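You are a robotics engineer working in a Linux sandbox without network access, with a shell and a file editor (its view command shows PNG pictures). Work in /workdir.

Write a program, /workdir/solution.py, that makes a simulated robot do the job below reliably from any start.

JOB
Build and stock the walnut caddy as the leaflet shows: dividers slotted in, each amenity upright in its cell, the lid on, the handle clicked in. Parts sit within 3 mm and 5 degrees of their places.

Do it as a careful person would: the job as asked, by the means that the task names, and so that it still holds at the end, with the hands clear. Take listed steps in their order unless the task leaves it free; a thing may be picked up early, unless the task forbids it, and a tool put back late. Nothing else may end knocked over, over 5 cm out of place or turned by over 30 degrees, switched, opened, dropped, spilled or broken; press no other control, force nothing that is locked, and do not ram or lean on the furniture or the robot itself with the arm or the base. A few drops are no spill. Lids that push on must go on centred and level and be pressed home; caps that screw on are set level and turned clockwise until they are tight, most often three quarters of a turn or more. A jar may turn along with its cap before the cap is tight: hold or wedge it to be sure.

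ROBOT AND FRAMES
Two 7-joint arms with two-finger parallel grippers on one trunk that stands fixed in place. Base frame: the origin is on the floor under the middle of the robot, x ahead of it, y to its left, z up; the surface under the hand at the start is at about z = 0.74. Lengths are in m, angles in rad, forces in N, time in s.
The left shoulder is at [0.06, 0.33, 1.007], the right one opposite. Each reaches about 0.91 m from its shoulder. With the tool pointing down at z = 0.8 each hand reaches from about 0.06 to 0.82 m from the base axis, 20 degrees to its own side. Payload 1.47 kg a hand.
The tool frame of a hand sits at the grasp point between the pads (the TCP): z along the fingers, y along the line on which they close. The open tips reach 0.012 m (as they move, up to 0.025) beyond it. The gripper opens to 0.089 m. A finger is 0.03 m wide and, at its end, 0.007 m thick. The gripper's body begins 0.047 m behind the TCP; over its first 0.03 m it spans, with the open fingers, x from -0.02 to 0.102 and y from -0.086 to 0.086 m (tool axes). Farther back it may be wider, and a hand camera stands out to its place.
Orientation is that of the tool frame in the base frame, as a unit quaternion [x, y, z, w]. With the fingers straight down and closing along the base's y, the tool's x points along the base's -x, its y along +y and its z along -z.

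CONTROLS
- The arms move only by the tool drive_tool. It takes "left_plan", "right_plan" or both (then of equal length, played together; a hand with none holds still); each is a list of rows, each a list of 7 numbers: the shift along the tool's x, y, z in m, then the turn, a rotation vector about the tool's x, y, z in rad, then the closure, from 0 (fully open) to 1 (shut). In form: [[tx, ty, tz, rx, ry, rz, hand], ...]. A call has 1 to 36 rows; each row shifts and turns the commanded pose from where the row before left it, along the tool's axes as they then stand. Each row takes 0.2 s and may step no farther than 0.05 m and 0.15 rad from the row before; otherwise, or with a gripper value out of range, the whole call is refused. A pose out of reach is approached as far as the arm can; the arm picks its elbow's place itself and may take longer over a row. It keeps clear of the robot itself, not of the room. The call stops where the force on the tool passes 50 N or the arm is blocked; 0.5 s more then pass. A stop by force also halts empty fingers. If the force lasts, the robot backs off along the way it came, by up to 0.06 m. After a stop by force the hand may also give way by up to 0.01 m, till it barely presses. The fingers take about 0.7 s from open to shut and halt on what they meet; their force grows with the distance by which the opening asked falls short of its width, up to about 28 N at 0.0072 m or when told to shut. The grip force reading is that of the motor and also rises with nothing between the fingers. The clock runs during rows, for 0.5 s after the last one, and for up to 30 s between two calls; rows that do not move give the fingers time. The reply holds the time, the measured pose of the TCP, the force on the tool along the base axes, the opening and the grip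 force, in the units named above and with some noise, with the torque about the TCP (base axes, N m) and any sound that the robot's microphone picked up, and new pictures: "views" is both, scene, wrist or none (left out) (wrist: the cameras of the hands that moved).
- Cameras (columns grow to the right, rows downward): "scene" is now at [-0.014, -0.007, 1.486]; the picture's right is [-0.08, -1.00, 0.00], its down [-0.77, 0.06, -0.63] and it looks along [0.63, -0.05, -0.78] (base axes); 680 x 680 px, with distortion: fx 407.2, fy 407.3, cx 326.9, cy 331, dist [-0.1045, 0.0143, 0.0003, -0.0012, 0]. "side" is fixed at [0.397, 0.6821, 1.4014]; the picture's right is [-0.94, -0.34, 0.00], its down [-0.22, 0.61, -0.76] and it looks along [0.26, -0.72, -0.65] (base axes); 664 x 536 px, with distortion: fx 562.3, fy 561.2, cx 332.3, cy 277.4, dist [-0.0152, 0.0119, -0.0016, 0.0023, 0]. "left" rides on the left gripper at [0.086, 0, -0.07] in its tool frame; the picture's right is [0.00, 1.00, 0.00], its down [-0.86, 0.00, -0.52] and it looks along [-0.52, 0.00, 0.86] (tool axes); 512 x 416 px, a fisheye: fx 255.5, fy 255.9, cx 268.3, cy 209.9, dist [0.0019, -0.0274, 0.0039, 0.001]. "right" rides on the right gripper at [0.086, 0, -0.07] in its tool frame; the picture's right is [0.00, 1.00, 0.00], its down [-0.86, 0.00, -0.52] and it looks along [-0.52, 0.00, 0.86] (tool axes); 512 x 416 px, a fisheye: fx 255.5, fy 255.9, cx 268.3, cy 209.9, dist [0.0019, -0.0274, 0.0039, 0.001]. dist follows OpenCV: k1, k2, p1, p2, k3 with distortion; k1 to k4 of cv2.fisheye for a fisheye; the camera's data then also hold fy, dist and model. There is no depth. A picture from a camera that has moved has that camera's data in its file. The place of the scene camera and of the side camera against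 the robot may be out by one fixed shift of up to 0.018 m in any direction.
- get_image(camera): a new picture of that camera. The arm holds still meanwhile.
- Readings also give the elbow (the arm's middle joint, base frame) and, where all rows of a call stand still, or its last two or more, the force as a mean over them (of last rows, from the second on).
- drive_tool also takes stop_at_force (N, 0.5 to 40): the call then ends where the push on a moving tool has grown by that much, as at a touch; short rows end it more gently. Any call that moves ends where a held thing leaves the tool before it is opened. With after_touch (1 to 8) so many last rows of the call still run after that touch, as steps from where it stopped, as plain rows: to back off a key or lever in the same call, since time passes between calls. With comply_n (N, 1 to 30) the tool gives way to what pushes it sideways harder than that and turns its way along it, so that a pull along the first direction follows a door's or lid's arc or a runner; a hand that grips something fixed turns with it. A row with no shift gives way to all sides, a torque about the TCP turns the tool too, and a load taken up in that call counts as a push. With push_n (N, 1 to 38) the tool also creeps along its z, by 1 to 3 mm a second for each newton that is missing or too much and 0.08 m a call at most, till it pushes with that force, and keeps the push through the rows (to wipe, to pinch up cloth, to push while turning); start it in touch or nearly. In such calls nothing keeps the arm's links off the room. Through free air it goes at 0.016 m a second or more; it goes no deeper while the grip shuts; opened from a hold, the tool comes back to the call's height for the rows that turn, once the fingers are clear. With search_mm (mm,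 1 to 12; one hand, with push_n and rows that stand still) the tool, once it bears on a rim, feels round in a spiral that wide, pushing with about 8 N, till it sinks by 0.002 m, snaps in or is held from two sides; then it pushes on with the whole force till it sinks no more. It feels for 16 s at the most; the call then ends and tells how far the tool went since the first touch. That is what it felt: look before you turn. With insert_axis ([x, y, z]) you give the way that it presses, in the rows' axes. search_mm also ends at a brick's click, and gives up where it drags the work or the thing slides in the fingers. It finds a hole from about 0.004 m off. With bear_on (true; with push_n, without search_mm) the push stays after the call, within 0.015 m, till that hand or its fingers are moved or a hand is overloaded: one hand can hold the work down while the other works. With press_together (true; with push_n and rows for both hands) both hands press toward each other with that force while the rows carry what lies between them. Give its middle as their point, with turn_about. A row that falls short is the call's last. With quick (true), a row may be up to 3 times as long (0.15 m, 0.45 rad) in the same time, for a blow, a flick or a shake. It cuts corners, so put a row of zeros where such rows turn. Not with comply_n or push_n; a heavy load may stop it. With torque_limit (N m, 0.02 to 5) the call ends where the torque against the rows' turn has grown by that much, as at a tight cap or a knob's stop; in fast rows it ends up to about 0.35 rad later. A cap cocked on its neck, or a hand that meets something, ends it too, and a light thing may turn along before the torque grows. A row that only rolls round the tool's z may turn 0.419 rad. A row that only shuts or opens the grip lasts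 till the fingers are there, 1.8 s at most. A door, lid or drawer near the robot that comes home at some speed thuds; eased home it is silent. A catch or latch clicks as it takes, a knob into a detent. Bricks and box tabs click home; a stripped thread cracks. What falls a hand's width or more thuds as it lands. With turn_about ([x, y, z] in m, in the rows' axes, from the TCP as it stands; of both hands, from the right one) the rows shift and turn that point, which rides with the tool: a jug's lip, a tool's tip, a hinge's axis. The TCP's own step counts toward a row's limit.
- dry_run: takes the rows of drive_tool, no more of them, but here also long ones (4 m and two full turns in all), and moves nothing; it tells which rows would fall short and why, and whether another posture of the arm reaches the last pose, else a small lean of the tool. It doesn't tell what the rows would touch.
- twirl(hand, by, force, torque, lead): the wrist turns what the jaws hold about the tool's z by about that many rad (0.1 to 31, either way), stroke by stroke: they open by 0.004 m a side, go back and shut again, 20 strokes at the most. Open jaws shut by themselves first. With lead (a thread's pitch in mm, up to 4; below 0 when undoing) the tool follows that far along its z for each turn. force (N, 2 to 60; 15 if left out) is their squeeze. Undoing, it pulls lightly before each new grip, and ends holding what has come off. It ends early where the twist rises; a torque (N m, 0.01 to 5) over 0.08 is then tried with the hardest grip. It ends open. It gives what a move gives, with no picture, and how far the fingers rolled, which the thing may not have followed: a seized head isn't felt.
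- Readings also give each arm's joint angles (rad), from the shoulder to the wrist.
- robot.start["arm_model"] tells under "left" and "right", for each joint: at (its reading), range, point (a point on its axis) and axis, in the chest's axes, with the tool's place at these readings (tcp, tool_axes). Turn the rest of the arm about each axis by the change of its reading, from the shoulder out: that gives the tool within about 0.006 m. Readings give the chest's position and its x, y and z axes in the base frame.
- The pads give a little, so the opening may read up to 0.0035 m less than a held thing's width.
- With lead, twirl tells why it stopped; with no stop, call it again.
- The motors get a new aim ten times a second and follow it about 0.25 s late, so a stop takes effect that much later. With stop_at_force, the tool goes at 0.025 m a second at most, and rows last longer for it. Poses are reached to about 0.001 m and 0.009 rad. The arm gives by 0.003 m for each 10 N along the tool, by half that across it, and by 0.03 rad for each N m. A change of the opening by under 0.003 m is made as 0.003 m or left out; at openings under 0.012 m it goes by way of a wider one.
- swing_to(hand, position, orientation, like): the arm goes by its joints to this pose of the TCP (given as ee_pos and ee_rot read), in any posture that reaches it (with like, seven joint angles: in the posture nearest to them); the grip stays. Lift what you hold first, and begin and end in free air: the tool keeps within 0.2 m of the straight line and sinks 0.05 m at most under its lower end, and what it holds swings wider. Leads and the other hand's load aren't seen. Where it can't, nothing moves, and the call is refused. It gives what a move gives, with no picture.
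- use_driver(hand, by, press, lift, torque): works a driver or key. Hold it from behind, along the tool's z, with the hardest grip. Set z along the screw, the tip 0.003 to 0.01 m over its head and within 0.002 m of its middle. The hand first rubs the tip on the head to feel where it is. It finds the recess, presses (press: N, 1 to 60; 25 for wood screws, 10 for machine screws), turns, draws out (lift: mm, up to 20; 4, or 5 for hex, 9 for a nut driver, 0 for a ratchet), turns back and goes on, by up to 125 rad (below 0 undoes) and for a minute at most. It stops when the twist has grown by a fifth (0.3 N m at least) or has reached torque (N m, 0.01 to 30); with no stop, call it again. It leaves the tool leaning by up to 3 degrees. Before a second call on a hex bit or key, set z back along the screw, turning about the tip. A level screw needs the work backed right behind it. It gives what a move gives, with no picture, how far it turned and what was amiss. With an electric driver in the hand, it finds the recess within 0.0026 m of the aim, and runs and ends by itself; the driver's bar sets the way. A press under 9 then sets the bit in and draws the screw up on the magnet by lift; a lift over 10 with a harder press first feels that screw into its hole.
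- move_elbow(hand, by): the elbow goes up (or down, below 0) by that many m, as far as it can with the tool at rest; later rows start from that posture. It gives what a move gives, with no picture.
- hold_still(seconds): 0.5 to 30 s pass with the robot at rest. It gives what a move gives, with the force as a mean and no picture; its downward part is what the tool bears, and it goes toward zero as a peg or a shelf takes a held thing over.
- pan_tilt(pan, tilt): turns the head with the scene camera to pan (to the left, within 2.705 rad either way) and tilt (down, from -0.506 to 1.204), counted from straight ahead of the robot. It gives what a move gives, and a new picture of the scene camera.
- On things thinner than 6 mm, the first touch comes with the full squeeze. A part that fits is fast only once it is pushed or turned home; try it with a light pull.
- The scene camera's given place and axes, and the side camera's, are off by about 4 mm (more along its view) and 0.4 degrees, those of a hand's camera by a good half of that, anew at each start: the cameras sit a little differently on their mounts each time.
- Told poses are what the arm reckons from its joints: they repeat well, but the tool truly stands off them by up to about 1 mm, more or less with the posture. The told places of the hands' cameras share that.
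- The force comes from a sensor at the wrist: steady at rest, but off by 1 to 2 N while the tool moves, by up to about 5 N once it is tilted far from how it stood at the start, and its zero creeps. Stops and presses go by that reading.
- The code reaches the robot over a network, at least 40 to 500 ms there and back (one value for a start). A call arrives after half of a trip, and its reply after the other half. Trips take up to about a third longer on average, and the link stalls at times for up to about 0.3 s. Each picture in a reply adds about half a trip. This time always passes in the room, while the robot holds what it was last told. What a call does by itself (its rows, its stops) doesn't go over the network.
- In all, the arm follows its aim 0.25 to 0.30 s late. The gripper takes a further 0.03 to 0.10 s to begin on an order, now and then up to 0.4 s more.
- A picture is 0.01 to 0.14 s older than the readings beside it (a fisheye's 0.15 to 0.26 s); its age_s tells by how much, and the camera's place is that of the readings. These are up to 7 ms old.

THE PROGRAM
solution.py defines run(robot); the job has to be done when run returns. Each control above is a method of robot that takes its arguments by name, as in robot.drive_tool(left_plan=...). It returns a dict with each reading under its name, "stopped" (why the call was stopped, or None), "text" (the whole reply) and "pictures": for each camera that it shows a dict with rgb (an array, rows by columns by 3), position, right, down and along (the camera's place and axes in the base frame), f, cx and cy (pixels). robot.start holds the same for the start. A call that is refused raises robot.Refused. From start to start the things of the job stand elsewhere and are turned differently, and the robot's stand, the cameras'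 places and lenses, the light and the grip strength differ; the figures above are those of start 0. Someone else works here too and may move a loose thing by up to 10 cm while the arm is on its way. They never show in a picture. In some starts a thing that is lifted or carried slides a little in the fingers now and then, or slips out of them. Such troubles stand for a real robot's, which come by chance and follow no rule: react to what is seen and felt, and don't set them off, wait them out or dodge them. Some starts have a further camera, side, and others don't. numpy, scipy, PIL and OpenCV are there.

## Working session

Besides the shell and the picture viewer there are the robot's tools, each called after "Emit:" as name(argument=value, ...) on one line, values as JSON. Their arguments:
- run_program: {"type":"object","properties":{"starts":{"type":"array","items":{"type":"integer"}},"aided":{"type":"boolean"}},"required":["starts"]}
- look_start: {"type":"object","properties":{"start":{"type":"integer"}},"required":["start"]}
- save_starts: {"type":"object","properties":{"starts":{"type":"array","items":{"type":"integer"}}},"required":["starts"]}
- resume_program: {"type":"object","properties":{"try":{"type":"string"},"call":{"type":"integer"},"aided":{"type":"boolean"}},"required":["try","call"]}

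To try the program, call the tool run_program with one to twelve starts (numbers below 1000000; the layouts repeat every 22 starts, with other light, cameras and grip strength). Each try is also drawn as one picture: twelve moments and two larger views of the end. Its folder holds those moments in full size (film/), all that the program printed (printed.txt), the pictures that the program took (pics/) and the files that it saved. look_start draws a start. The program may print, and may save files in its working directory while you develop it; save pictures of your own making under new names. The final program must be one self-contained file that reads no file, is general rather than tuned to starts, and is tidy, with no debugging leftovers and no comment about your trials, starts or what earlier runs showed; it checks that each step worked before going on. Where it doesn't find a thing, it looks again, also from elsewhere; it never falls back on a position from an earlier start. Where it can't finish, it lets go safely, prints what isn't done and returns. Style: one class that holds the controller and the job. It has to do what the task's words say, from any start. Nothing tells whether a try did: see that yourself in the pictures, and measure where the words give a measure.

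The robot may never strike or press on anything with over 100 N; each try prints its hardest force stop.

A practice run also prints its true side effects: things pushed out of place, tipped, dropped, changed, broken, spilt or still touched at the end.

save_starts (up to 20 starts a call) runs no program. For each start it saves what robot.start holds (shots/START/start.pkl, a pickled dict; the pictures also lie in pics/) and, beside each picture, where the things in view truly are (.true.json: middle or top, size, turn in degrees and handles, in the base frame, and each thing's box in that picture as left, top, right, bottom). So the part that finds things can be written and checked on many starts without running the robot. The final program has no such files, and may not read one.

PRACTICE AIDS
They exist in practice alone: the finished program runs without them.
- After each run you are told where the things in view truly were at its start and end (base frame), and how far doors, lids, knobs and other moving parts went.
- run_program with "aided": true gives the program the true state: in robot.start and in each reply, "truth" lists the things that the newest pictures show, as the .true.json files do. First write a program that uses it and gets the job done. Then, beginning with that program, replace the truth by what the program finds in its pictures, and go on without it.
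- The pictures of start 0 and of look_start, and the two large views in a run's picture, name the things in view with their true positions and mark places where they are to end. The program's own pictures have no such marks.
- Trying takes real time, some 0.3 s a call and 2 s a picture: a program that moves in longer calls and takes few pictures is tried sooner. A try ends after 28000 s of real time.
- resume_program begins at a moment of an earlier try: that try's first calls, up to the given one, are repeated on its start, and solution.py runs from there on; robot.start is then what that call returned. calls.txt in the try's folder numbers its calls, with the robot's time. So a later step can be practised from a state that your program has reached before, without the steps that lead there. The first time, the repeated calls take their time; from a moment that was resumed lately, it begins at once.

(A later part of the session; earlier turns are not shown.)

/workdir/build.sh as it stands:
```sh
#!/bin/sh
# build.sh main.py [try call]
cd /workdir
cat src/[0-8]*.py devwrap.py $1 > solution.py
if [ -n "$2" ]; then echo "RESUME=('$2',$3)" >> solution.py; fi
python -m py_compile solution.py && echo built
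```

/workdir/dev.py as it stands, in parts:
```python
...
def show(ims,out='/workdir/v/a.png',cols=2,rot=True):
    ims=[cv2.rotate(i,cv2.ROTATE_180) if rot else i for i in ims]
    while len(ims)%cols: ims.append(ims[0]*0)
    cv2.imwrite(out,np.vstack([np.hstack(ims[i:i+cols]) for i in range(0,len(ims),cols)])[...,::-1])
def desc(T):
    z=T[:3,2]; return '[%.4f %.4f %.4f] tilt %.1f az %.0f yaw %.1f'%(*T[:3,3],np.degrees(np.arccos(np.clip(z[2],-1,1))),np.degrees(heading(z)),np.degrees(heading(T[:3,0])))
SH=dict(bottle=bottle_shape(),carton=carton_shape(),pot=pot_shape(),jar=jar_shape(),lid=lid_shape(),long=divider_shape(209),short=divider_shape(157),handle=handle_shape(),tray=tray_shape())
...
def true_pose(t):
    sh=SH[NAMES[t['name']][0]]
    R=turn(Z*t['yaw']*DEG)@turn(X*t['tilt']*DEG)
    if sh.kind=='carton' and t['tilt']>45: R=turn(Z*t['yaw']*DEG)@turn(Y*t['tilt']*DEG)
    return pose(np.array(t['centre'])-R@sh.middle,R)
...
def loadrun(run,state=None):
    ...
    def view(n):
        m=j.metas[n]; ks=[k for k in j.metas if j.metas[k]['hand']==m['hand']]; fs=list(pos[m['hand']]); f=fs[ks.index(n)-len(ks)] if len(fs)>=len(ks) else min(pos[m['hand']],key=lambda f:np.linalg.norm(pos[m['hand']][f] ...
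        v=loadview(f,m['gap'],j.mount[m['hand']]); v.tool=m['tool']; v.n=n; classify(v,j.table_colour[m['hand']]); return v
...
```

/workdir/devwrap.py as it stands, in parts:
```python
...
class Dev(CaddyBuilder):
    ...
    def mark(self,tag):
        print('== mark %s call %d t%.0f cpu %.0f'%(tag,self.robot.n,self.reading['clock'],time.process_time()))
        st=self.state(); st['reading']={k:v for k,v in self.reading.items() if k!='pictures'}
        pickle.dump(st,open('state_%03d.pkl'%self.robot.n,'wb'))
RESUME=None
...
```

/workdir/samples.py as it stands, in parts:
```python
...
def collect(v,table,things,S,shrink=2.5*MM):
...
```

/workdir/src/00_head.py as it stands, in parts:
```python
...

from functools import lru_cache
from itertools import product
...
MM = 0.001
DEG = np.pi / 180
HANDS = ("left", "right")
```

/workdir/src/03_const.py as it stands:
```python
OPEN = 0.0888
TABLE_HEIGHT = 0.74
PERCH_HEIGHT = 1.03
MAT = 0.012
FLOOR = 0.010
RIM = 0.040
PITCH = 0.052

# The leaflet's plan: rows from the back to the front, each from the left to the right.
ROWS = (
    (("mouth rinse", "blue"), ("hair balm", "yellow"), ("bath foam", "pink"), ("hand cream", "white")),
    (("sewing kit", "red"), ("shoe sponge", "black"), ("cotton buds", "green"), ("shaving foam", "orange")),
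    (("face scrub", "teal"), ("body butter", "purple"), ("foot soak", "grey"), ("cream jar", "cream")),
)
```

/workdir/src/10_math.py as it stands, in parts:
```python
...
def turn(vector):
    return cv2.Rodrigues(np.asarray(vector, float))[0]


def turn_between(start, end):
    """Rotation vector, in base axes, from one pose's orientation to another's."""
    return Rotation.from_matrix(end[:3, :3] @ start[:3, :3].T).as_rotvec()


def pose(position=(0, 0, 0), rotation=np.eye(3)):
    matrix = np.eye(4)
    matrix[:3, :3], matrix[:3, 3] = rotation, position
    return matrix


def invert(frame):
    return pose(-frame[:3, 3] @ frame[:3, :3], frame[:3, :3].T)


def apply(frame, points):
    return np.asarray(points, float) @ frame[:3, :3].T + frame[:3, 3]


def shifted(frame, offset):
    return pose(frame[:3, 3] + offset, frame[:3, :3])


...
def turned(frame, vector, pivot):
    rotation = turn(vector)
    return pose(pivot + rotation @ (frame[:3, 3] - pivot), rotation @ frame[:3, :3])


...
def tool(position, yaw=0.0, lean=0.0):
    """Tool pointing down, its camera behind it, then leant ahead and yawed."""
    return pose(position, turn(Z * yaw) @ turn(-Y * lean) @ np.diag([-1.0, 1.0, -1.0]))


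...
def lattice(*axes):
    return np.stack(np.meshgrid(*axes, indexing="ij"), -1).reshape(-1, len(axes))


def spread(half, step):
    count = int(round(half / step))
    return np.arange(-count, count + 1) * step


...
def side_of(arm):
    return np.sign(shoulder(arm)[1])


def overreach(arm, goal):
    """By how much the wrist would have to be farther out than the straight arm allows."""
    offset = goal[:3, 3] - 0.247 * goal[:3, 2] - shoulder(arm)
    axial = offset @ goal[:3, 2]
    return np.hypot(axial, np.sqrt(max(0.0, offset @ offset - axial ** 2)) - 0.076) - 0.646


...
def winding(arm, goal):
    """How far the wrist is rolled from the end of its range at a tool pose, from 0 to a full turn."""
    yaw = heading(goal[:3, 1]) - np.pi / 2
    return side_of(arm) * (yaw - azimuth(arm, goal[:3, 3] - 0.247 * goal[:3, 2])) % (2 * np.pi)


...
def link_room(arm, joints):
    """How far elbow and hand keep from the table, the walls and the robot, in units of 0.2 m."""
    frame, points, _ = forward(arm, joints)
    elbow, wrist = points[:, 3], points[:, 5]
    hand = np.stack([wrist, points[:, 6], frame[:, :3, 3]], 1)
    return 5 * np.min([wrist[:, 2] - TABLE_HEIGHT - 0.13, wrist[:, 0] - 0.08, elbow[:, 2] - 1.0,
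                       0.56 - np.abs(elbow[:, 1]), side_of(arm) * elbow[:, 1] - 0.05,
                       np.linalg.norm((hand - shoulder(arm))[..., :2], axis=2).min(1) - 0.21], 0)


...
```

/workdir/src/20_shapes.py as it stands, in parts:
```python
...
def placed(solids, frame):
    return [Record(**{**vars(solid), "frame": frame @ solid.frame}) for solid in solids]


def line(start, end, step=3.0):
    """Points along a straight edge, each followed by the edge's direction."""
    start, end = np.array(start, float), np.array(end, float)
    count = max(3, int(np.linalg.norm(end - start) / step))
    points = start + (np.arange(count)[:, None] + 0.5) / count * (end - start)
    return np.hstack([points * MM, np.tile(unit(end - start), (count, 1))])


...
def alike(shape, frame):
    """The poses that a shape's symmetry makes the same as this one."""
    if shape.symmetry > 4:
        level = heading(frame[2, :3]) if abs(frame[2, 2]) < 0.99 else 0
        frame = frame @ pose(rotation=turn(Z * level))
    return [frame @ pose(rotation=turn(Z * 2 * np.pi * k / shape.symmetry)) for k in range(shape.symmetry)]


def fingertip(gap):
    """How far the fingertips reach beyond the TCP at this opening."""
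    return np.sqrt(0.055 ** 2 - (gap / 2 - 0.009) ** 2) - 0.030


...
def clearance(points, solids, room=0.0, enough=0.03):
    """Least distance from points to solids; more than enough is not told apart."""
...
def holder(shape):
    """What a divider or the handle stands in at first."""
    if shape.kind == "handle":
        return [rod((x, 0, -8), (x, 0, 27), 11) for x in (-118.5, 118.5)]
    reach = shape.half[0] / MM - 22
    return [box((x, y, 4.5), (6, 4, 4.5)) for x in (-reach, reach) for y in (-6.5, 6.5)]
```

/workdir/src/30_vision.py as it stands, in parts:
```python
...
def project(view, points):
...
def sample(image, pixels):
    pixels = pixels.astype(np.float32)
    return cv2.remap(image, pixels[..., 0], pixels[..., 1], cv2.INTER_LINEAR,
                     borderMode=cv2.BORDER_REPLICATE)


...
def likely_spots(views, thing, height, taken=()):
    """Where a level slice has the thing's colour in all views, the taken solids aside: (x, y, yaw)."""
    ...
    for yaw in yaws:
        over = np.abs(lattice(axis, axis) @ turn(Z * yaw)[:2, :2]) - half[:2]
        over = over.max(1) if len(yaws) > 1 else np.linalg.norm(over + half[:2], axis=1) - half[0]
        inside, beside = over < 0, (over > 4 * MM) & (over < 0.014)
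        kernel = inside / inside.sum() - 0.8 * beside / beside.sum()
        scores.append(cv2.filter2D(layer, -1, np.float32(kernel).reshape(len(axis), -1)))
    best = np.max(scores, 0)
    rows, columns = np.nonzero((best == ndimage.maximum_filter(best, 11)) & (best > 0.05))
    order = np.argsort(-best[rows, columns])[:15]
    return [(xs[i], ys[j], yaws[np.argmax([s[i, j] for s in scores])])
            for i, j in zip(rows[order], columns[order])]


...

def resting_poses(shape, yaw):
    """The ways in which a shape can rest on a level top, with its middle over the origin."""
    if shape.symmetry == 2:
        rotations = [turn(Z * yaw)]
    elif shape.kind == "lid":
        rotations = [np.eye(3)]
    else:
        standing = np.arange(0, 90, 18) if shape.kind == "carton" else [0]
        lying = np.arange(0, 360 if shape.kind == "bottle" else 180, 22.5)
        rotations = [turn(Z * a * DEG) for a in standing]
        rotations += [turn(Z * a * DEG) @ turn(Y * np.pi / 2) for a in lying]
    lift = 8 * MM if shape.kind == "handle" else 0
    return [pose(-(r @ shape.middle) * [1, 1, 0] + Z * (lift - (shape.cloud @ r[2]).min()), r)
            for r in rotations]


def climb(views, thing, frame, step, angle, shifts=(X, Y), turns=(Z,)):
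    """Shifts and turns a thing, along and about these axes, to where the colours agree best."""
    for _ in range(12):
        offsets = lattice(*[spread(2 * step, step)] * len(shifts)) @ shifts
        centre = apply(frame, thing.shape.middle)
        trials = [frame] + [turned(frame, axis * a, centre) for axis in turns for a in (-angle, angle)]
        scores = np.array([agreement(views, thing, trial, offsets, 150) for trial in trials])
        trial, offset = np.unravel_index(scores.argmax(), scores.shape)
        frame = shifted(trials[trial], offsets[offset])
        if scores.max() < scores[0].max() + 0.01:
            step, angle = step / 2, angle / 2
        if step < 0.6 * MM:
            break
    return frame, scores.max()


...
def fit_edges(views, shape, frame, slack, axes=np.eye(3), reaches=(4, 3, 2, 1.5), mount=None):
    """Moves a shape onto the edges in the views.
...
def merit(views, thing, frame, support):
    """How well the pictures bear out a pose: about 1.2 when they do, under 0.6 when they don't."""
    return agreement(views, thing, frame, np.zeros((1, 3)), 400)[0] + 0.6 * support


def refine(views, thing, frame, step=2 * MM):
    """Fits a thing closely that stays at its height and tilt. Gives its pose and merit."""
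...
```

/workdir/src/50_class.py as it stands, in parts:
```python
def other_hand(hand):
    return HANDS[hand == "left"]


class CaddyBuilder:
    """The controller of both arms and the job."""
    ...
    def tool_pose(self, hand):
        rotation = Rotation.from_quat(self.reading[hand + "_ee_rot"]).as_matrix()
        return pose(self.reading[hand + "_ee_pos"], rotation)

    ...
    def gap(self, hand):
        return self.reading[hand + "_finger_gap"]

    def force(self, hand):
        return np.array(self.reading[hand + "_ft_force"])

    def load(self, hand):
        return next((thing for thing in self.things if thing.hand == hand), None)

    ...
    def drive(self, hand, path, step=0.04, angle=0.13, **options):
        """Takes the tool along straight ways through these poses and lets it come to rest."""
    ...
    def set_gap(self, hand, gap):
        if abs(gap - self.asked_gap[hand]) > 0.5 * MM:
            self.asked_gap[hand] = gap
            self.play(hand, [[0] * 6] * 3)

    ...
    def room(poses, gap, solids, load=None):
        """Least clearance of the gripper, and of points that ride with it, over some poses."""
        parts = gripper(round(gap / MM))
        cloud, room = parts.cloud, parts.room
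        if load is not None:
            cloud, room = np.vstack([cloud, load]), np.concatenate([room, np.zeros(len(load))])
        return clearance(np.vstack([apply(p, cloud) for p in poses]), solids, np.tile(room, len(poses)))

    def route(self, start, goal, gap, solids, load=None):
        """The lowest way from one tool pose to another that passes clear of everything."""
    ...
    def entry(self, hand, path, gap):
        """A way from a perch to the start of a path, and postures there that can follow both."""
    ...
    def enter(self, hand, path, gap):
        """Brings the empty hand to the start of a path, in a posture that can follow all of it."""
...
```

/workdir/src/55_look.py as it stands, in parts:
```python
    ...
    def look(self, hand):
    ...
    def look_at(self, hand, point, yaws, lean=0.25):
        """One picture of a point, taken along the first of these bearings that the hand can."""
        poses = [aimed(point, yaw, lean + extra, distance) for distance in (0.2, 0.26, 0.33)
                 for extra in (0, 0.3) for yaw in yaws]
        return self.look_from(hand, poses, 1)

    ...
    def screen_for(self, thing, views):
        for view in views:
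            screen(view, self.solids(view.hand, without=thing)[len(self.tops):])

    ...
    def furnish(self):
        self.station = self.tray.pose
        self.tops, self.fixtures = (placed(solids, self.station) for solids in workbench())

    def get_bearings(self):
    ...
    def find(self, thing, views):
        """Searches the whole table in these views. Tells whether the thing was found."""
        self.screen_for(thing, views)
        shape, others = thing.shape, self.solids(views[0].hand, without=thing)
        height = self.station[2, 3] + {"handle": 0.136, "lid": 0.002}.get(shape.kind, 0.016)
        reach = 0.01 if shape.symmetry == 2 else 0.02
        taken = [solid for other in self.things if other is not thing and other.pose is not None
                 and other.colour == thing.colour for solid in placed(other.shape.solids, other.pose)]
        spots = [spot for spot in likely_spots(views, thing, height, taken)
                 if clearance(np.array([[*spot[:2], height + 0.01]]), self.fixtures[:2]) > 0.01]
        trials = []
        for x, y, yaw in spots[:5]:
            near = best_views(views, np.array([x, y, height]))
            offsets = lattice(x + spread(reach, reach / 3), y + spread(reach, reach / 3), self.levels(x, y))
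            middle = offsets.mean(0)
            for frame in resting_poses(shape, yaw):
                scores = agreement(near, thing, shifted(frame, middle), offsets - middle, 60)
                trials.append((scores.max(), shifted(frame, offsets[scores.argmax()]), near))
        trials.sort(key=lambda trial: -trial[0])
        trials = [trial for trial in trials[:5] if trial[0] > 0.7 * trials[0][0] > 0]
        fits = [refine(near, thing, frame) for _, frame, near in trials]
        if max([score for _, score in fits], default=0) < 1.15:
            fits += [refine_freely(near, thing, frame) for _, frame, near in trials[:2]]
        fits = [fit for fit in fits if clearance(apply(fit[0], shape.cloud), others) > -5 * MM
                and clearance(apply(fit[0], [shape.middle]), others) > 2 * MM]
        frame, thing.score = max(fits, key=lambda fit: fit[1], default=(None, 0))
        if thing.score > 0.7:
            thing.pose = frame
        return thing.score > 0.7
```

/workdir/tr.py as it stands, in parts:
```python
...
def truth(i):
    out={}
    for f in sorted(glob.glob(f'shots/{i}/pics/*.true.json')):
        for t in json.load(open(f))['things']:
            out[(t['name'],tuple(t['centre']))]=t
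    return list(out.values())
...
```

View /workdir/v/a.png

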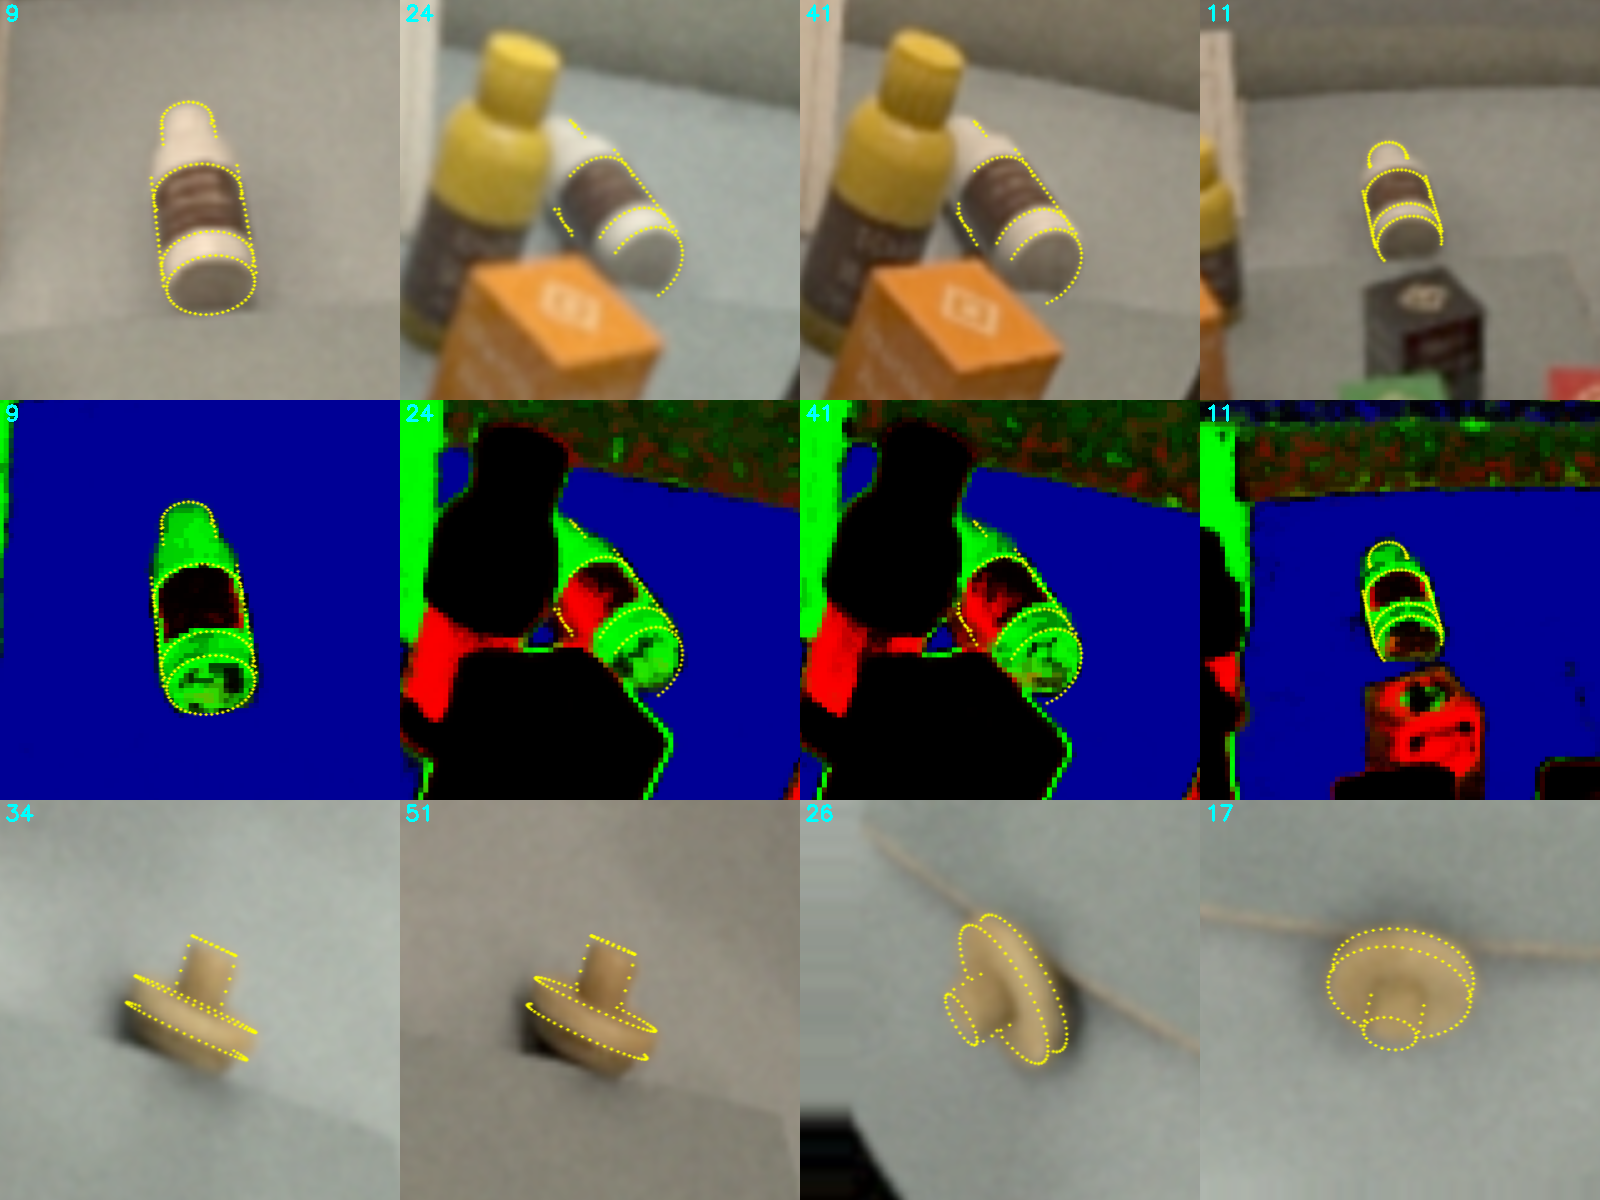

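```bash
cd /workdir && python - <<'E'
p='src/55_look.py'; s=open(p).read()
s=s.replace("""        spots = [spot for spot in likely_spots(views, thing, height, taken)
                 if clearance(np.array([[*spot[:2], height + 0.01]]), self.fixtures[:2]) > 0.01]
        trials = []
        for x, y, yaw in spots[:5]:""","""        taken += [] if thing is self.handle else self.fixtures[:2]
        trials = []
        for x, y, yaw in likely_spots(views, thing, height, taken):""")
open(p,'w').write(s)
p='src/30_vision.py'; s=open(p).read()
s=s.replace("columns])[:15]","columns])[:5]")
open(p,'w').write(s)
E
cat > t.py <<'E'
from samples import *
j=loadrun('008_start14',53); j.furnish()
for t,p in zip(j.things,pickle.load(open('v/p14.pkl','rb'))):
    t.pose=p; t.shape=SH[t.shape.kind if t.shape.kind!='divider' else t.name.split()[0]]
V=[j.view(n) for n in j.metas]
t=j.amenities[3]; print(j.find(t,V),t.score,desc(t.pose))
pickle.dump([t.pose for t in j.things],open('v/p14.pkl','wb'))
S={}
for v in V: collect(v,j.table_colour[v.hand],[(t.colour,t.shape,t.pose) for t in j.things],S)
S={k:np.vstack(v) for k,v in S.items() if k!='none'}; pickle.dump(S,open('v/S008.pkl','wb'))
E
python t.py && python train.py && sh mkcol.sh
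cat > src/60_plan.py <<'E'

    # ------------------------------------------------------------ planning transfers

    def options(self, thing, sources, targets):
        """Every hand, hold and pair of poses by which a thing might go, each with a first cost."""
        found = []
        for hand, hold in product(HANDS, thing.shape.holds):
            ends = [[end for end in (make_end(self.arms[hand], hold, *pair) for pair in pairs) if end]
                    for pairs in (sources, targets)]
            for source, target in product(*ends):
                cost = hold.cost + source.cost + target.cost + 0.15 * abs(source.winding - target.winding)
                if abs(source.winding - target.winding) < 2.9:
                    found.append(Record(hand=hand, hold=hold, source=source, target=target, cost=cost))
        return found

    def plan(self, thing, goals):
        """The easiest transfer of a thing to one of these poses, or None."""
        shape, solids = thing.shape, self.solids("left", without=thing)
        sources = [(frame, 0.0) for frame in alike(shape, thing.pose)]
        if shape.kind == "divider":
            sources += [(frame @ pose(rotation=turn(X * a * DEG)), 1.0) for frame, _ in sources for a in (-4, 4)]
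        targets = [(frame, 0.0) for goal in goals for frame in alike(shape, goal)]
        queue = [(option.cost, k, False, option) for k, option in enumerate(self.options(thing, sources, targets))]
        heapq.heapify(queue)
        tries = 0
        while queue and tries < 25:
            cost, k, measured, option = heapq.heappop(queue)
            ends = (option.source, option.target)
            if measured:
                tries += 1
                if self.complete(thing, option, solids):
                    return option
            elif all(self.room_at(end, option.hold.width + SNUG, solids) > 0.8 * MM for end in ends):
                cost += sum(max(0.0, 1 - end.room / (8 * MM)) ** 2 for end in ends)
                heapq.heappush(queue, (cost, k, True, option))
        return None

    def room_at(self, end, gap, solids):
        """Clearance of the gripper on its way down to a hold."""
        if end.room is None:
            end.room = self.room([shifted(end.tool, Z * h) for h in (0, 0.02, 0.045)], gap, solids)
        return end.room

    def complete(self, thing, option, solids):
        """Adds the whole path and the opening to an option. Tells whether the arm can follow it."""
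        arm, width = self.arms[option.hand], option.hold.width
        start, end = option.source.tool, option.target.tool
        way = self.route(start, end, width, solids, apply(invert(option.hold.tool), thing.shape.cloud))
        if way is None:
            return False
        descent = [shifted(start, Z * h) for h in (0, 0.02, 0.045)]
        option.gap = next((width + extra for extra in (0.022, 0.014)
                           if self.room(descent, width + extra, solids) > 5 * MM), width + SNUG)
        option.path = [hover(arm, start), *way, hover(arm, end)]
        return self.entry(option.hand, option.path, option.gap) is not None

    def free_spots(self, thing):
        """Clear places on the table in front of the mat, those that suit both arms first."""
        height = self.station[2, 3] - MAT
        solids = self.solids("left", without=thing)[1:]
        spots = [np.array([x, y, height]) for x, y in lattice(np.arange(0.32, 0.44, 0.03), spread(0.3, 0.05))]
        rooms = [clearance(np.array([spot + Z * 0.01]), solids, enough=0.1) for spot in spots]
        costs = [abs(spot[1]) + abs(spot[0] - 0.38) - 6 * room for spot, room in zip(spots, rooms)]
        return [spots[k] for k in np.argsort(costs) if rooms[k] > 0.05]

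    def plan_detour(self, thing):
        """A transfer to a clear place from where the thing is easier to take: upright if it can be."""
        spots = self.free_spots(thing)[:3]
        upright = [[pose(spot, turn(Z * a * DEG)) for a in (0, 30, 60)[:3 if thing.shape.kind == "carton" else 1]]
                   for spot in spots]
        lying = [[shifted(frame, spot) for frame in lying_poses(thing.shape, np.arange(90, 271, 30))]
                 for spot in spots]
        return next(filter(None, (self.plan(thing, goals) for goals in upright + lying)), None)
E
python - <<'E'
p='/workdir/src/00_head.py'; s=open(p).read()
s=s.replace("from functools","import heapq\nfrom functools"); open(p,'w').write(s)
p='/workdir/src/03_const.py'; s=open(p).read()
s=s.replace("TABLE_HEIGHT","SNUG = 0.007\nTABLE_HEIGHT"); open(p,'w').write(s)
p='/workdir/src/30_vision.py'; s=open(p).read()
old=s[s.index("def resting_poses"):s.index("def climb(")]
s=s.replace(old,'')
open(p,'w').write(s)
p='/workdir/src/20_shapes.py'; s=open(p).read()
s=s.replace('''def fingertip(gap):''','''def grounded(shape, rotation):
    """The pose of a shape turned like this that rests on a level top, its middle over the origin."""
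    return pose(-(rotation @ shape.middle) * [1, 1, 0] - Z * (shape.cloud @ rotation[2]).min(), rotation)


def lying_poses(shape, headings):
    return [grounded(shape, turn(Z * a * DEG) @ turn(Y * np.pi / 2)) for a in headings]


def resting_poses(shape, yaw):
    """The ways in which a shape can rest that look different."""
    if shape.kind == "handle":
        return [pose(Z * 8 * MM, turn(Z * yaw))]
    if shape.kind in ("divider", "lid"):
        return [pose(rotation=turn(Z * yaw))]
    standing = np.arange(0, 90, 18) if shape.kind == "carton" else [0]
    lying = np.arange(0, 360 if shape.kind == "bottle" else 180, 22.5)
    return [pose(rotation=turn(Z * a * DEG)) for a in standing] + lying_poses(shape, lying)


def fingertip(gap):''')
open(p,'w').write(s)
p='/workdir/src/10_math.py'; s=open(p).read()
s+='''

def hover(arm, goal):
    """A pose over this one from which the camera has a good view, as far as the arm reaches."""
    poses = [shifted(goal, Z * height) for height in (0.06, 0.05, 0.04, 0.03)]
    return next((p for p in poses if overreach(arm, p) < -0.01), poses[-1])


def make_end(arm, hold, frame, cost):
    """One end of a transfer with what it costs the arm, or None where the arm can't be there."""
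    goal = frame @ hold.tool
    slant = np.arccos(np.clip(-goal[2, 2], -1, 1))
    if slant > 58 * DEG or abs(goal[2, 1] - hold.tool[2, 1]) > 0.3:
        return None
    spare, wound = -overreach(arm, shifted(goal, Z * 0.03)), winding(arm, goal)
    if spare < 5 * MM or abs(wound - np.pi) > np.pi - 0.3:
        return None
    cost += (0.8 * slant + 0.8 * slant ** 2 + 3 * abs(goal[2, 1] - hold.tool[2, 1]) + 0.03 * wound
             + max(0.0, 1 - spare / 0.03) + max(0.0, abs(wound - np.pi) - 2.5))
    return Record(frame=frame, tool=goal, cost=cost, winding=wound, room=None)
'''
open(p,'w').write(s)
E
cat > plantest.py <<'E'
from dev import *
from tr import truth
def scene(i,flip=False):
    st=pickle.load(open(f'shots/{i}/start.pkl','rb')); j=CaddyBuilder(Record(start=st)); T=truth(i)
    ld=min([t for t in T if t['name']=='long divider'],key=lambda t:t['centre'][0])['centre']; j.tray.pose=pose([ld[0]-0.122,ld[1]+0.02,0.752]); j.furnish()
    for t in sorted(T,key=lambda t:t['centre'][0]+t['centre'][1]):
        th=next(x for x in j.things if x.pose is None and t['name'].startswith(x.name)); F=true_pose(t)
        if t['tilt']>45:
            c=np.array(t['centre'])
            if (F[:3,2]@(c-j.tops[1].frame[:3,3])<0)!=flip: F=turned(F,Z*np.pi,c)
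            F=shifted(F,Z*(0.74-apply(F,th.shape.cloud)[:,2].min()))
        th.pose=F
    j.handle.pose=pose(j.tray.pose[:3,3]+[0.197,0.18,0.008],turn(Z*np.pi/2))
    j.lid.pose=pose([j.tray.pose[0,3]-0.163,j.tray.pose[1,3]+0.22,0.74]); j.jar.pose=pose([j.tray.pose[0,3]-0.15,j.tray.pose[1,3]-0.195,0.74])
    for t in j.dividers+[j.handle]: j.fixtures+=placed(holder(t.shape),t.pose if t is not j.handle else shifted(t.pose,0*Z))
    return j
def pd(p):
    f=lambda e:'(sl%.0f w%.1f r%.1f)'%(np.degrees(np.arccos(-e.tool[2,2])),e.winding,e.room*1000)
    return '%s %s>%s c%.1f g%.0f'%(p.hand[0],f(p.source),f(p.target),p.cost,(p.gap-p.hold.width)*1000)
if __name__=='__main__':
  for i in map(int,sys.argv[1:]):
    j=scene(i); print('== layout',i)
    for t in j.dividers+j.amenities+[j.lid,j.handle]:
        goal=j.jar.pose@pose(Z*0.039) if t is j.lid else j.tray.pose@t.place
        s='';t0=time.time()
        for k in range(4):
            p=j.plan(t,[goal]); direct=p is not None
            p=p or j.plan_detour(t)
            if p is None: s+=' FAIL'; break
            s+=' | '+pd(p); t.pose=p.target.frame
            if direct: break
        else: s+=' LOOP'
        t.pose=goal
        print('  %-14s %.1fs'%(t.name,time.time()-t0),s)
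E
python plantest.py 0 14
```

```text
True 0.8843393922091787 [0.8276 -0.1261 0.7561] tilt 89.6 az 2 yaw 0.8
    "table": (0, 0, 0, 0.8, 0.8, 11.7, 0.3, 0.4, 0.6), 71994
    "blue": (-45, 38, -53, 12.1, 6.1, 23.5, -0.9, 0.1, -0.1), 1622
    "yellow": (27, -118, -46, 3.0, 24.2, 26.4, -0.9, -0.3, 0.4), 1896
    "pink": (57, 15, -16, 6.0, 2.1, 22.9, 0.9, -0.1, 0.1), 2064
    "white": (9, -7, 4, 1.8, 1.8, 28.0, -0.6, 0.1, 0.5), 1421
    "red": (81, -3, -70, 22.1, 3.5, 34.1, -0.1, -0.2, -0.2), 4928
    "black": (4, -5, -118, 6.3, 4.4, 32.8, -0.5, 0.4, -0.2), 5716
    "green": (-39, -42, -74, 11.8, 10.4, 34.9, 0.8, 0.4, 0.1), 7465
    "orange": (54, -68, -67, 8.0, 23.3, 30.1, -0.9, -0.0, -0.2), 7661
    "teal": (-57, -3, -47, 22.9, 1.1, 38.2, 0.4, 0.4, 0.0), 4016
    "purple": (32, 44, -24, 7.9, 9.8, 31.6, 0.9, 0.3, -0.0), 3486
    "grey": (4, -1, -26, 3.1, 1.1, 42.7, -0.1, 0.9, -0.0), 5985
    "cream": (10, -13, -29, 3.1, 4.3, 25.3, -0.9, -0.3, 0.6), 2269
    "wood": (25, -44, -65, 2.9, 6.9, 27.7, -0.8, -0.2, 0.4), 38440
    "walnut": (30, -19, -66, 6.1, 7.9, 31.0, -0.9, -0.6, 0.7), 194514
    "label": (19, -9, -112, 8.3, 6.4, 27.5, -0.6, -0.2, 0.1), 3017
    "brass": (29, -71, -65, 7.6, 25.0, 32.0, -0.7, -0.5, 0.6), 4068
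== layout 0
  long divider   0.1s  | l (sl0 w2.0 r12.7)>(sl0 w2.1 r12.7) c0.1 g22
  long divider   0.1s  | l (sl15 w1.9 r5.7)>(sl15 w1.9 r8.8) c0.8 g22
  short divider  0.1s  | l (sl0 w3.3 r12.7)>(sl0 w3.7 r9.0) c0.3 g22
  short divider  0.1s  | l (sl0 w3.2 r12.7)>(sl0 w3.6 r9.0) c0.3 g22
  short divider  0.1s  | l (sl0 w3.1 r12.7)>(sl0 w3.6 r9.0) c0.3 g22
  mouth rinse    0.2s  | r (sl10 w0.7 r26.4)>(sl10 w0.7 r30.0) c0.5 g22
  hair balm      0.1s  | r (sl10 w0.7 r30.0)>(sl10 w0.7 r14.8) c0.4 g22
  bath foam      0.1s  | r (sl0 w0.8 r30.0)>(sl0 w0.8 r13.1) c0.1 g22
  hand cream     0.1s  | r (sl0 w0.8 r30.0)>(sl0 w0.8 r13.1) c0.2 g22
  sewing kit     0.1s  | r (sl0 w1.8 r17.5)>(sl0 w0.7 r24.3) c0.2 g22
  shoe sponge    0.2s  | r (sl0 w1.8 r27.7)>(sl0 w2.3 r1.7) c0.2 g22
  cotton buds    0.1s  | r (sl0 w1.8 r30.0)>(sl0 w2.2 r1.7) c0.2 g22
  shaving foam   0.1s  | r (sl0 w1.8 r30.0)>(sl0 w2.1 r1.7) c0.2 g22
  face scrub     0.1s  | r (sl0 w0.8 r30.0)>(sl0 w0.8 r6.8) c0.1 g22
  body butter    0.7s  | l (sl10 w0.8 r26.7)>(sl10 w0.8 r1.3) c0.4 g22
  foot soak      0.9s  | r (sl10 w0.8 r26.7)>(sl10 w0.9 r1.3) c0.4 g22
  cream jar      8.2s  | r (sl0 w0.8 r28.9)>(sl0 w0.8 r30.0) c0.1 g22 | r (sl0 w0.8 r30.0)>(sl0 w0.8 r30.0) c0.1 g22 | r (sl0 w0.8 r30.0)>(sl0 w0.8 r30.0) c0.1 g22 | r (sl0 w0.8 r30.0)>(sl0 w0.8 r30.0) c0.1 g22 LOOP
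  lid            0.1s  | l (sl0 w0.7 r14.0)>(sl0 w0.7 r9.0) c0.0 g22
  handle         0.2s  | l (sl12 w1.7 r30.0)>(sl12 w2.1 r30.0) c0.6 g22
== layout 14
  long divider   0.1s  | l (sl0 w1.9 r12.7)>(sl0 w1.9 r12.7) c0.4 g22
  long divider   0.1s  | l (sl16 w1.7 r7.6)>(sl15 w1.8 r8.8) c2.2 g22
  short divider  0.1s  | l (sl0 w3.1 r12.7)>(sl0 w3.5 r9.0) c0.3 g22
  short divider  0.1s  | l (sl0 w3.0 r12.7)>(sl0 w3.5 r9.0) c0.3 g22
  short divider  0.1s  | l (sl0 w3.0 r12.7)>(sl0 w3.4 r9.0) c0.3 g22
  mouth rinse    0.3s  | r (sl56 w1.4 r3.9)>(sl35 w0.6 r6.2) c3.5 g7
  hair balm      0.2s  | r (sl30 w2.5 r30.0)>(sl30 w2.4 r26.6) c1.4 g22
  bath foam      0.2s  | r (sl56 w1.3 r3.9)>(sl35 w0.5 r1.3) c3.2 g22
  hand cream     0.6s  | r (sl30 w3.4 r3.9)>(sl30 w2.2 r3.9) c2.6 g7 | l (sl55 w1.8 r3.7)>(sl35 w1.7 r6.2) c2.9 g7
  sewing kit     0.2s  | l (sl20 w3.8 r16.9)>(sl20 w3.4 r20.5) c1.0 g22
  shoe sponge    0.2s  | r (sl20 w1.4 r14.4)>(sl20 w2.2 r1.1) c1.1 g22
  cotton buds    0.2s  | l (sl10 w2.2 r30.0)>(sl10 w1.8 r0.8) c0.5 g22
  shaving foam   0.2s  | r (sl10 w3.3 r21.9)>(sl10 w2.2 r0.8) c0.7 g22
  face scrub     0.1s  | l (sl0 w0.8 r20.9)>(sl0 w0.7 r5.5) c0.1 g22
  body butter    0.5s  | l (sl10 w0.8 r30.0)>(sl10 w0.6 r1.3) c0.4 g22
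  foot soak      0.8s  | l (sl10 w0.9 r24.0)>(sl10 w0.7 r1.3) c0.4 g22
  cream jar      7.2s  | l (sl0 w0.7 r30.0)>(sl0 w0.8 r30.0) c0.1 g22 | l (sl0 w0.8 r30.0)>(sl0 w0.8 r30.0) c0.0 g22 | l (sl0 w0.8 r30.0)>(sl0 w0.8 r30.0) c0.0 g22 | l (sl0 w0.8 r30.0)>(sl0 w0.8 r30.0) c0.0 g22 LOOP
  lid            0.1s  | l (sl0 w0.7 r14.0)>(sl0 w0.7 r9.0) c0.1 g22
  handle         0.2s  | l (sl22 w1.6 r30.0)>(sl22 w1.9 r30.0) c1.0 g22
```

```bash
cd /workdir && cat > t.py <<'E'
from dev import *
j=loadrun('008_start14',53)
ims=[]
for n in (4,15):
    v=j.view(n)
    ys=np.arange(30,100,0.1); zs=np.arange(-70,20,0.1)
    P=lattice([15.0],ys,zs).reshape(len(ys),len(zs),3).transpose(1,0,2)*MM
    im=sample(np.float32(255*(v.image/120).clip(0,1)**0.6),project(v,apply(v.tool,P))).astype(np.uint8)
    tip=fingertip(v.gap)/MM
    for k in range(0,80,10):
        r=int((tip-k+70)*10); cv2.line(im,(0,r),(699,r),(255,255,0),1); cv2.putText(im,str(k),(2,r-2),0,0.5,(255,0,0),1)
    for k in range(0,55,5):
        c=int((v.gap/2/MM+k-30)*10); cv2.line(im,(c,0),(c,899),(0,255,255),1); cv2.putText(im,str(k),(c+2,890),0,0.5,(255,0,0),1)
    ims.append(im)
show(ims,rot=False)
E
python t.py
```

```text
(no output)
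```

View /workdir/v/a.png

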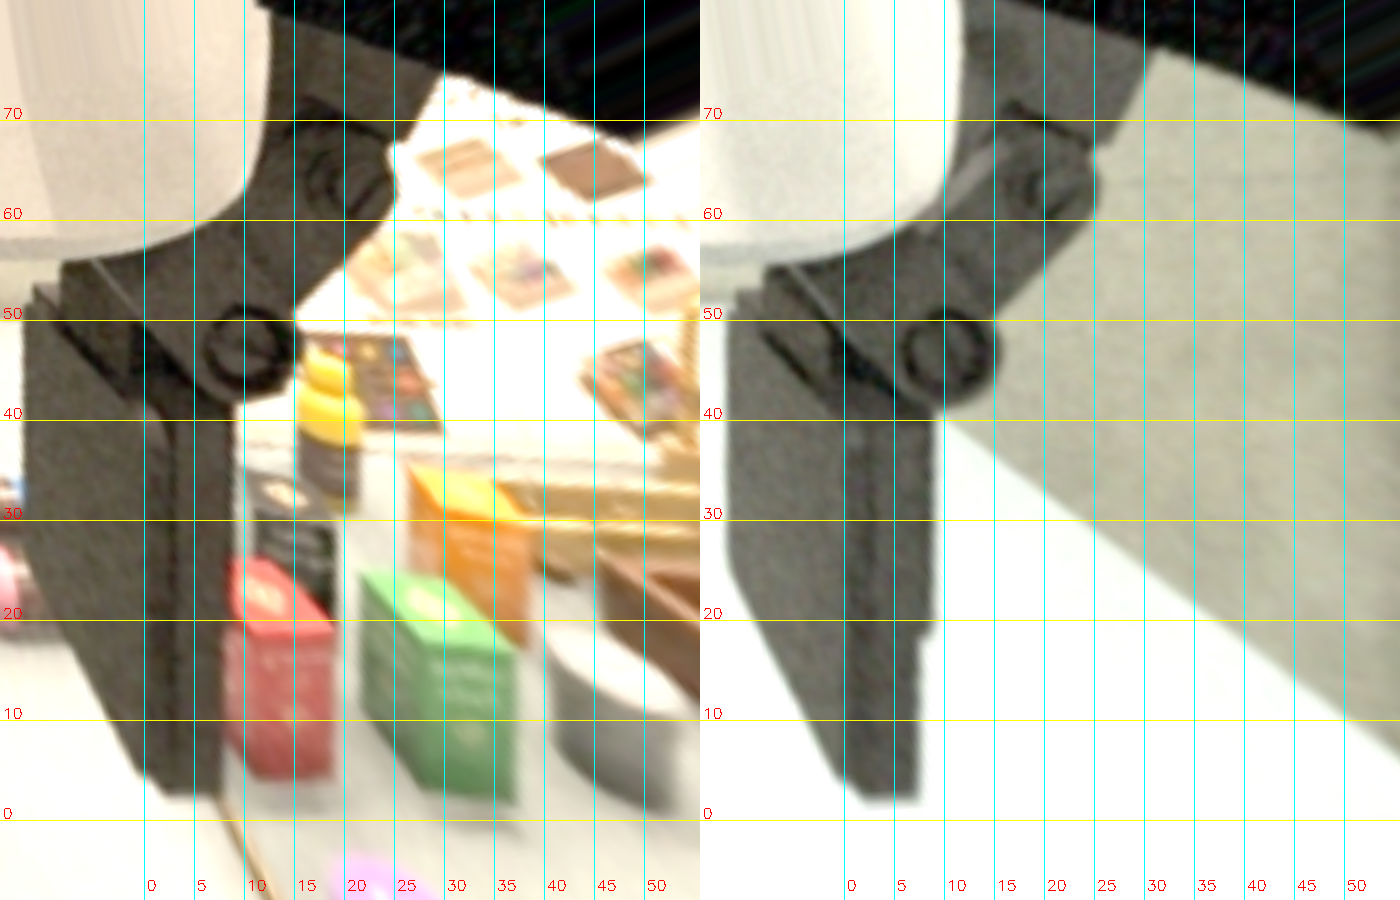

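```bash
cd /workdir && cat >> src/55_look.py <<'E'

    def take_stock(self, views):
        """Finds every loose thing, the strongly coloured ones first."""
        for thing in sorted(self.things[1:], key=lambda t: t.colour in ("black", "cream", "grey", "white")):
            if self.find(thing, views) and thing.shape.symmetry == 2:
                self.fixtures += placed(holder(thing.shape), thing.pose)

    def track(self, thing, views):
        """Corrects a thing's pose by these views. Tells whether it is about where it was."""
        self.screen_for(thing, views)
        frame, thing.score = refine(views, thing, thing.pose)
        if thing.score > 0.7:
            thing.pose = frame
        return thing.score > 0.7

    def sight_tray(self, view):
        """The tray's pose as one picture shows it, or None."""
        self.screen_for(self.tray, [view])
        slack = [3 * MM, 3 * MM, 0.5 * MM, 0.001, 0.001, 0.02]
        frame, support, _ = fit_edges([view], self.tray.shape, self.tray.pose, slack)
        print("   tray", view.hand, desc(frame), round(support, 2))
        return frame if support > 0.5 else None

    def follow_tray(self, view):
        """Takes the tray, with all that is in it, to be where this picture shows it."""
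        frame = self.sight_tray(view)
        if frame is not None:
            change = frame @ invert(self.tray.pose)
            for thing in self.things:
                if thing.done or thing is self.tray:
                    thing.pose = change @ thing.pose
        return frame is not None
E
cat > src/65_carry.py <<'E'

    # ------------------------------------------------------------ picking and putting down

    def feel_to(self, hand, goal, force, step=5 * MM):
        """Moves straight to a pose, ending at a touch. Tells whether it met nothing."""
        return self.drive(hand, [goal], step=step, angle=0.03, stop_at_force=force)

    def holds(self, hand, width):
        return -4.5 * MM < self.gap(hand) - width < 2.5 * MM and self.gap(hand) > 1.0 * MM

    def pick(self, thing, plan):
        """Takes hold of a thing after a last look at it. Tells whether the hand has it."""
        hand, hold, before = plan.hand, plan.hold, thing.pose
        if not self.enter(hand, plan.path, plan.gap):
            return False
        if not self.track(thing, [self.look(hand)]):
            thing.pose = None
            return False
        print("   seen", desc(thing.pose), round(thing.score, 2))
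        goal = thing.pose @ invert(before) @ plan.source.tool
        if np.linalg.norm(goal[:3, 3] - plan.source.tool[:3, 3]) > 5 * MM:
            return False
        self.drive(hand, [shifted(goal, Z * 0.03)])
        if self.feel_to(hand, goal, 6):
            self.set_gap(hand, 0)
            print("   gap", self.gap(hand), self.reading[hand + "_finger_force"], self.force(hand))
            if self.holds(hand, hold.width):
                thing.hand, thing.grip = hand, invert(goal) @ thing.pose @ invert(before) @ plan.source.frame
                return True
            self.set_gap(hand, plan.gap)
        self.drive(hand, [plan.path[0]])
        return False

    def carry(self, thing, goal):
        """Takes a held thing up and over to just above a pose."""
        hand, end = thing.hand, goal @ invert(thing.grip)
        way = self.route(self.aim[hand], end, self.gap(hand), self.solids(hand), apply(thing.grip, thing.shape.cloud))
        return way is not None and self.drive(hand, way[1:2], step=0.012) and self.drive(hand, way[2:3], step=0.025, angle=0.1)

    def sight_load(self, thing, views):
        """Corrects how a held thing sits between the pads."""
        self.screen_for(thing, views)
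        here = self.tool_pose(thing.hand)
        slack = [3 * MM, 0.5 * MM, 3 * MM, 0.01, 0.05, 0.01]
        frame, support, _ = fit_edges(views, thing.shape, here @ thing.grip, slack, here[:3, :3])
        change = invert(here) @ frame @ invert(thing.grip)
        print("   load", len(views), "shift", (apply(invert(here) @ frame, thing.shape.middle) - apply(thing.grip, thing.shape.middle)) / MM,
              "turn", turn_between(np.eye(4), change) / DEG, round(support, 2), round(merit(views, thing, frame, support), 2))
        return invert(here) @ frame

    def side_view(self, thing):
        """A picture of a held thing over the tray from the other hand, aligned by the tray."""
        hand = other_hand(thing.hand)
        yaws = -side_of(self.arms[hand]) * np.array([45, 30, 60, 15]) * DEG
        views = self.look_at(hand, apply(thing.pose, [0, 0, 0.01]), yaws, lean=0.4)
        for view in views:
            seen = self.sight_tray(view)
            if seen is not None:
                view.frame = self.tray.pose @ invert(seen) @ view.frame
        return views

    def release(self, thing, width):
        hand = thing.hand
        self.set_gap(hand, width + SNUG - 2 * MM)
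        thing.hand = None
        self.drive(hand, [hover(self.arms[hand], self.aim[hand])], step=0.015)
E
cat > m2.py <<'E'
def main(j):
    if not RESUME:
        views=j.get_bearings()
        print('tray',desc(j.tray.pose),j.mount)
        j.take_stock(views)
        for t in j.things[1:]: print(t.name,round(t.score,2),desc(t.pose))
        j.mark('stock')
    t=j.dividers[0]; goal=j.tray.pose@t.place
    p=j.plan(t,[goal]); h=p.hand
    j.robot.verbose=True
    print(j.pick(t,p)); v=j.look(h); j.sight_load(t,[v])
    print(j.carry(t,p.target.frame))
    v=j.look(h); j.follow_tray(v); j.sight_load(t,[v])
    j.robot.verbose=False
    s=j.side_view(t); j.sight_load(t,[v]+s); j.sight_load(t,s)
    j.target=p.target.frame
    j.mark('over')
E
./build.sh m2.py
```

```text
built
```

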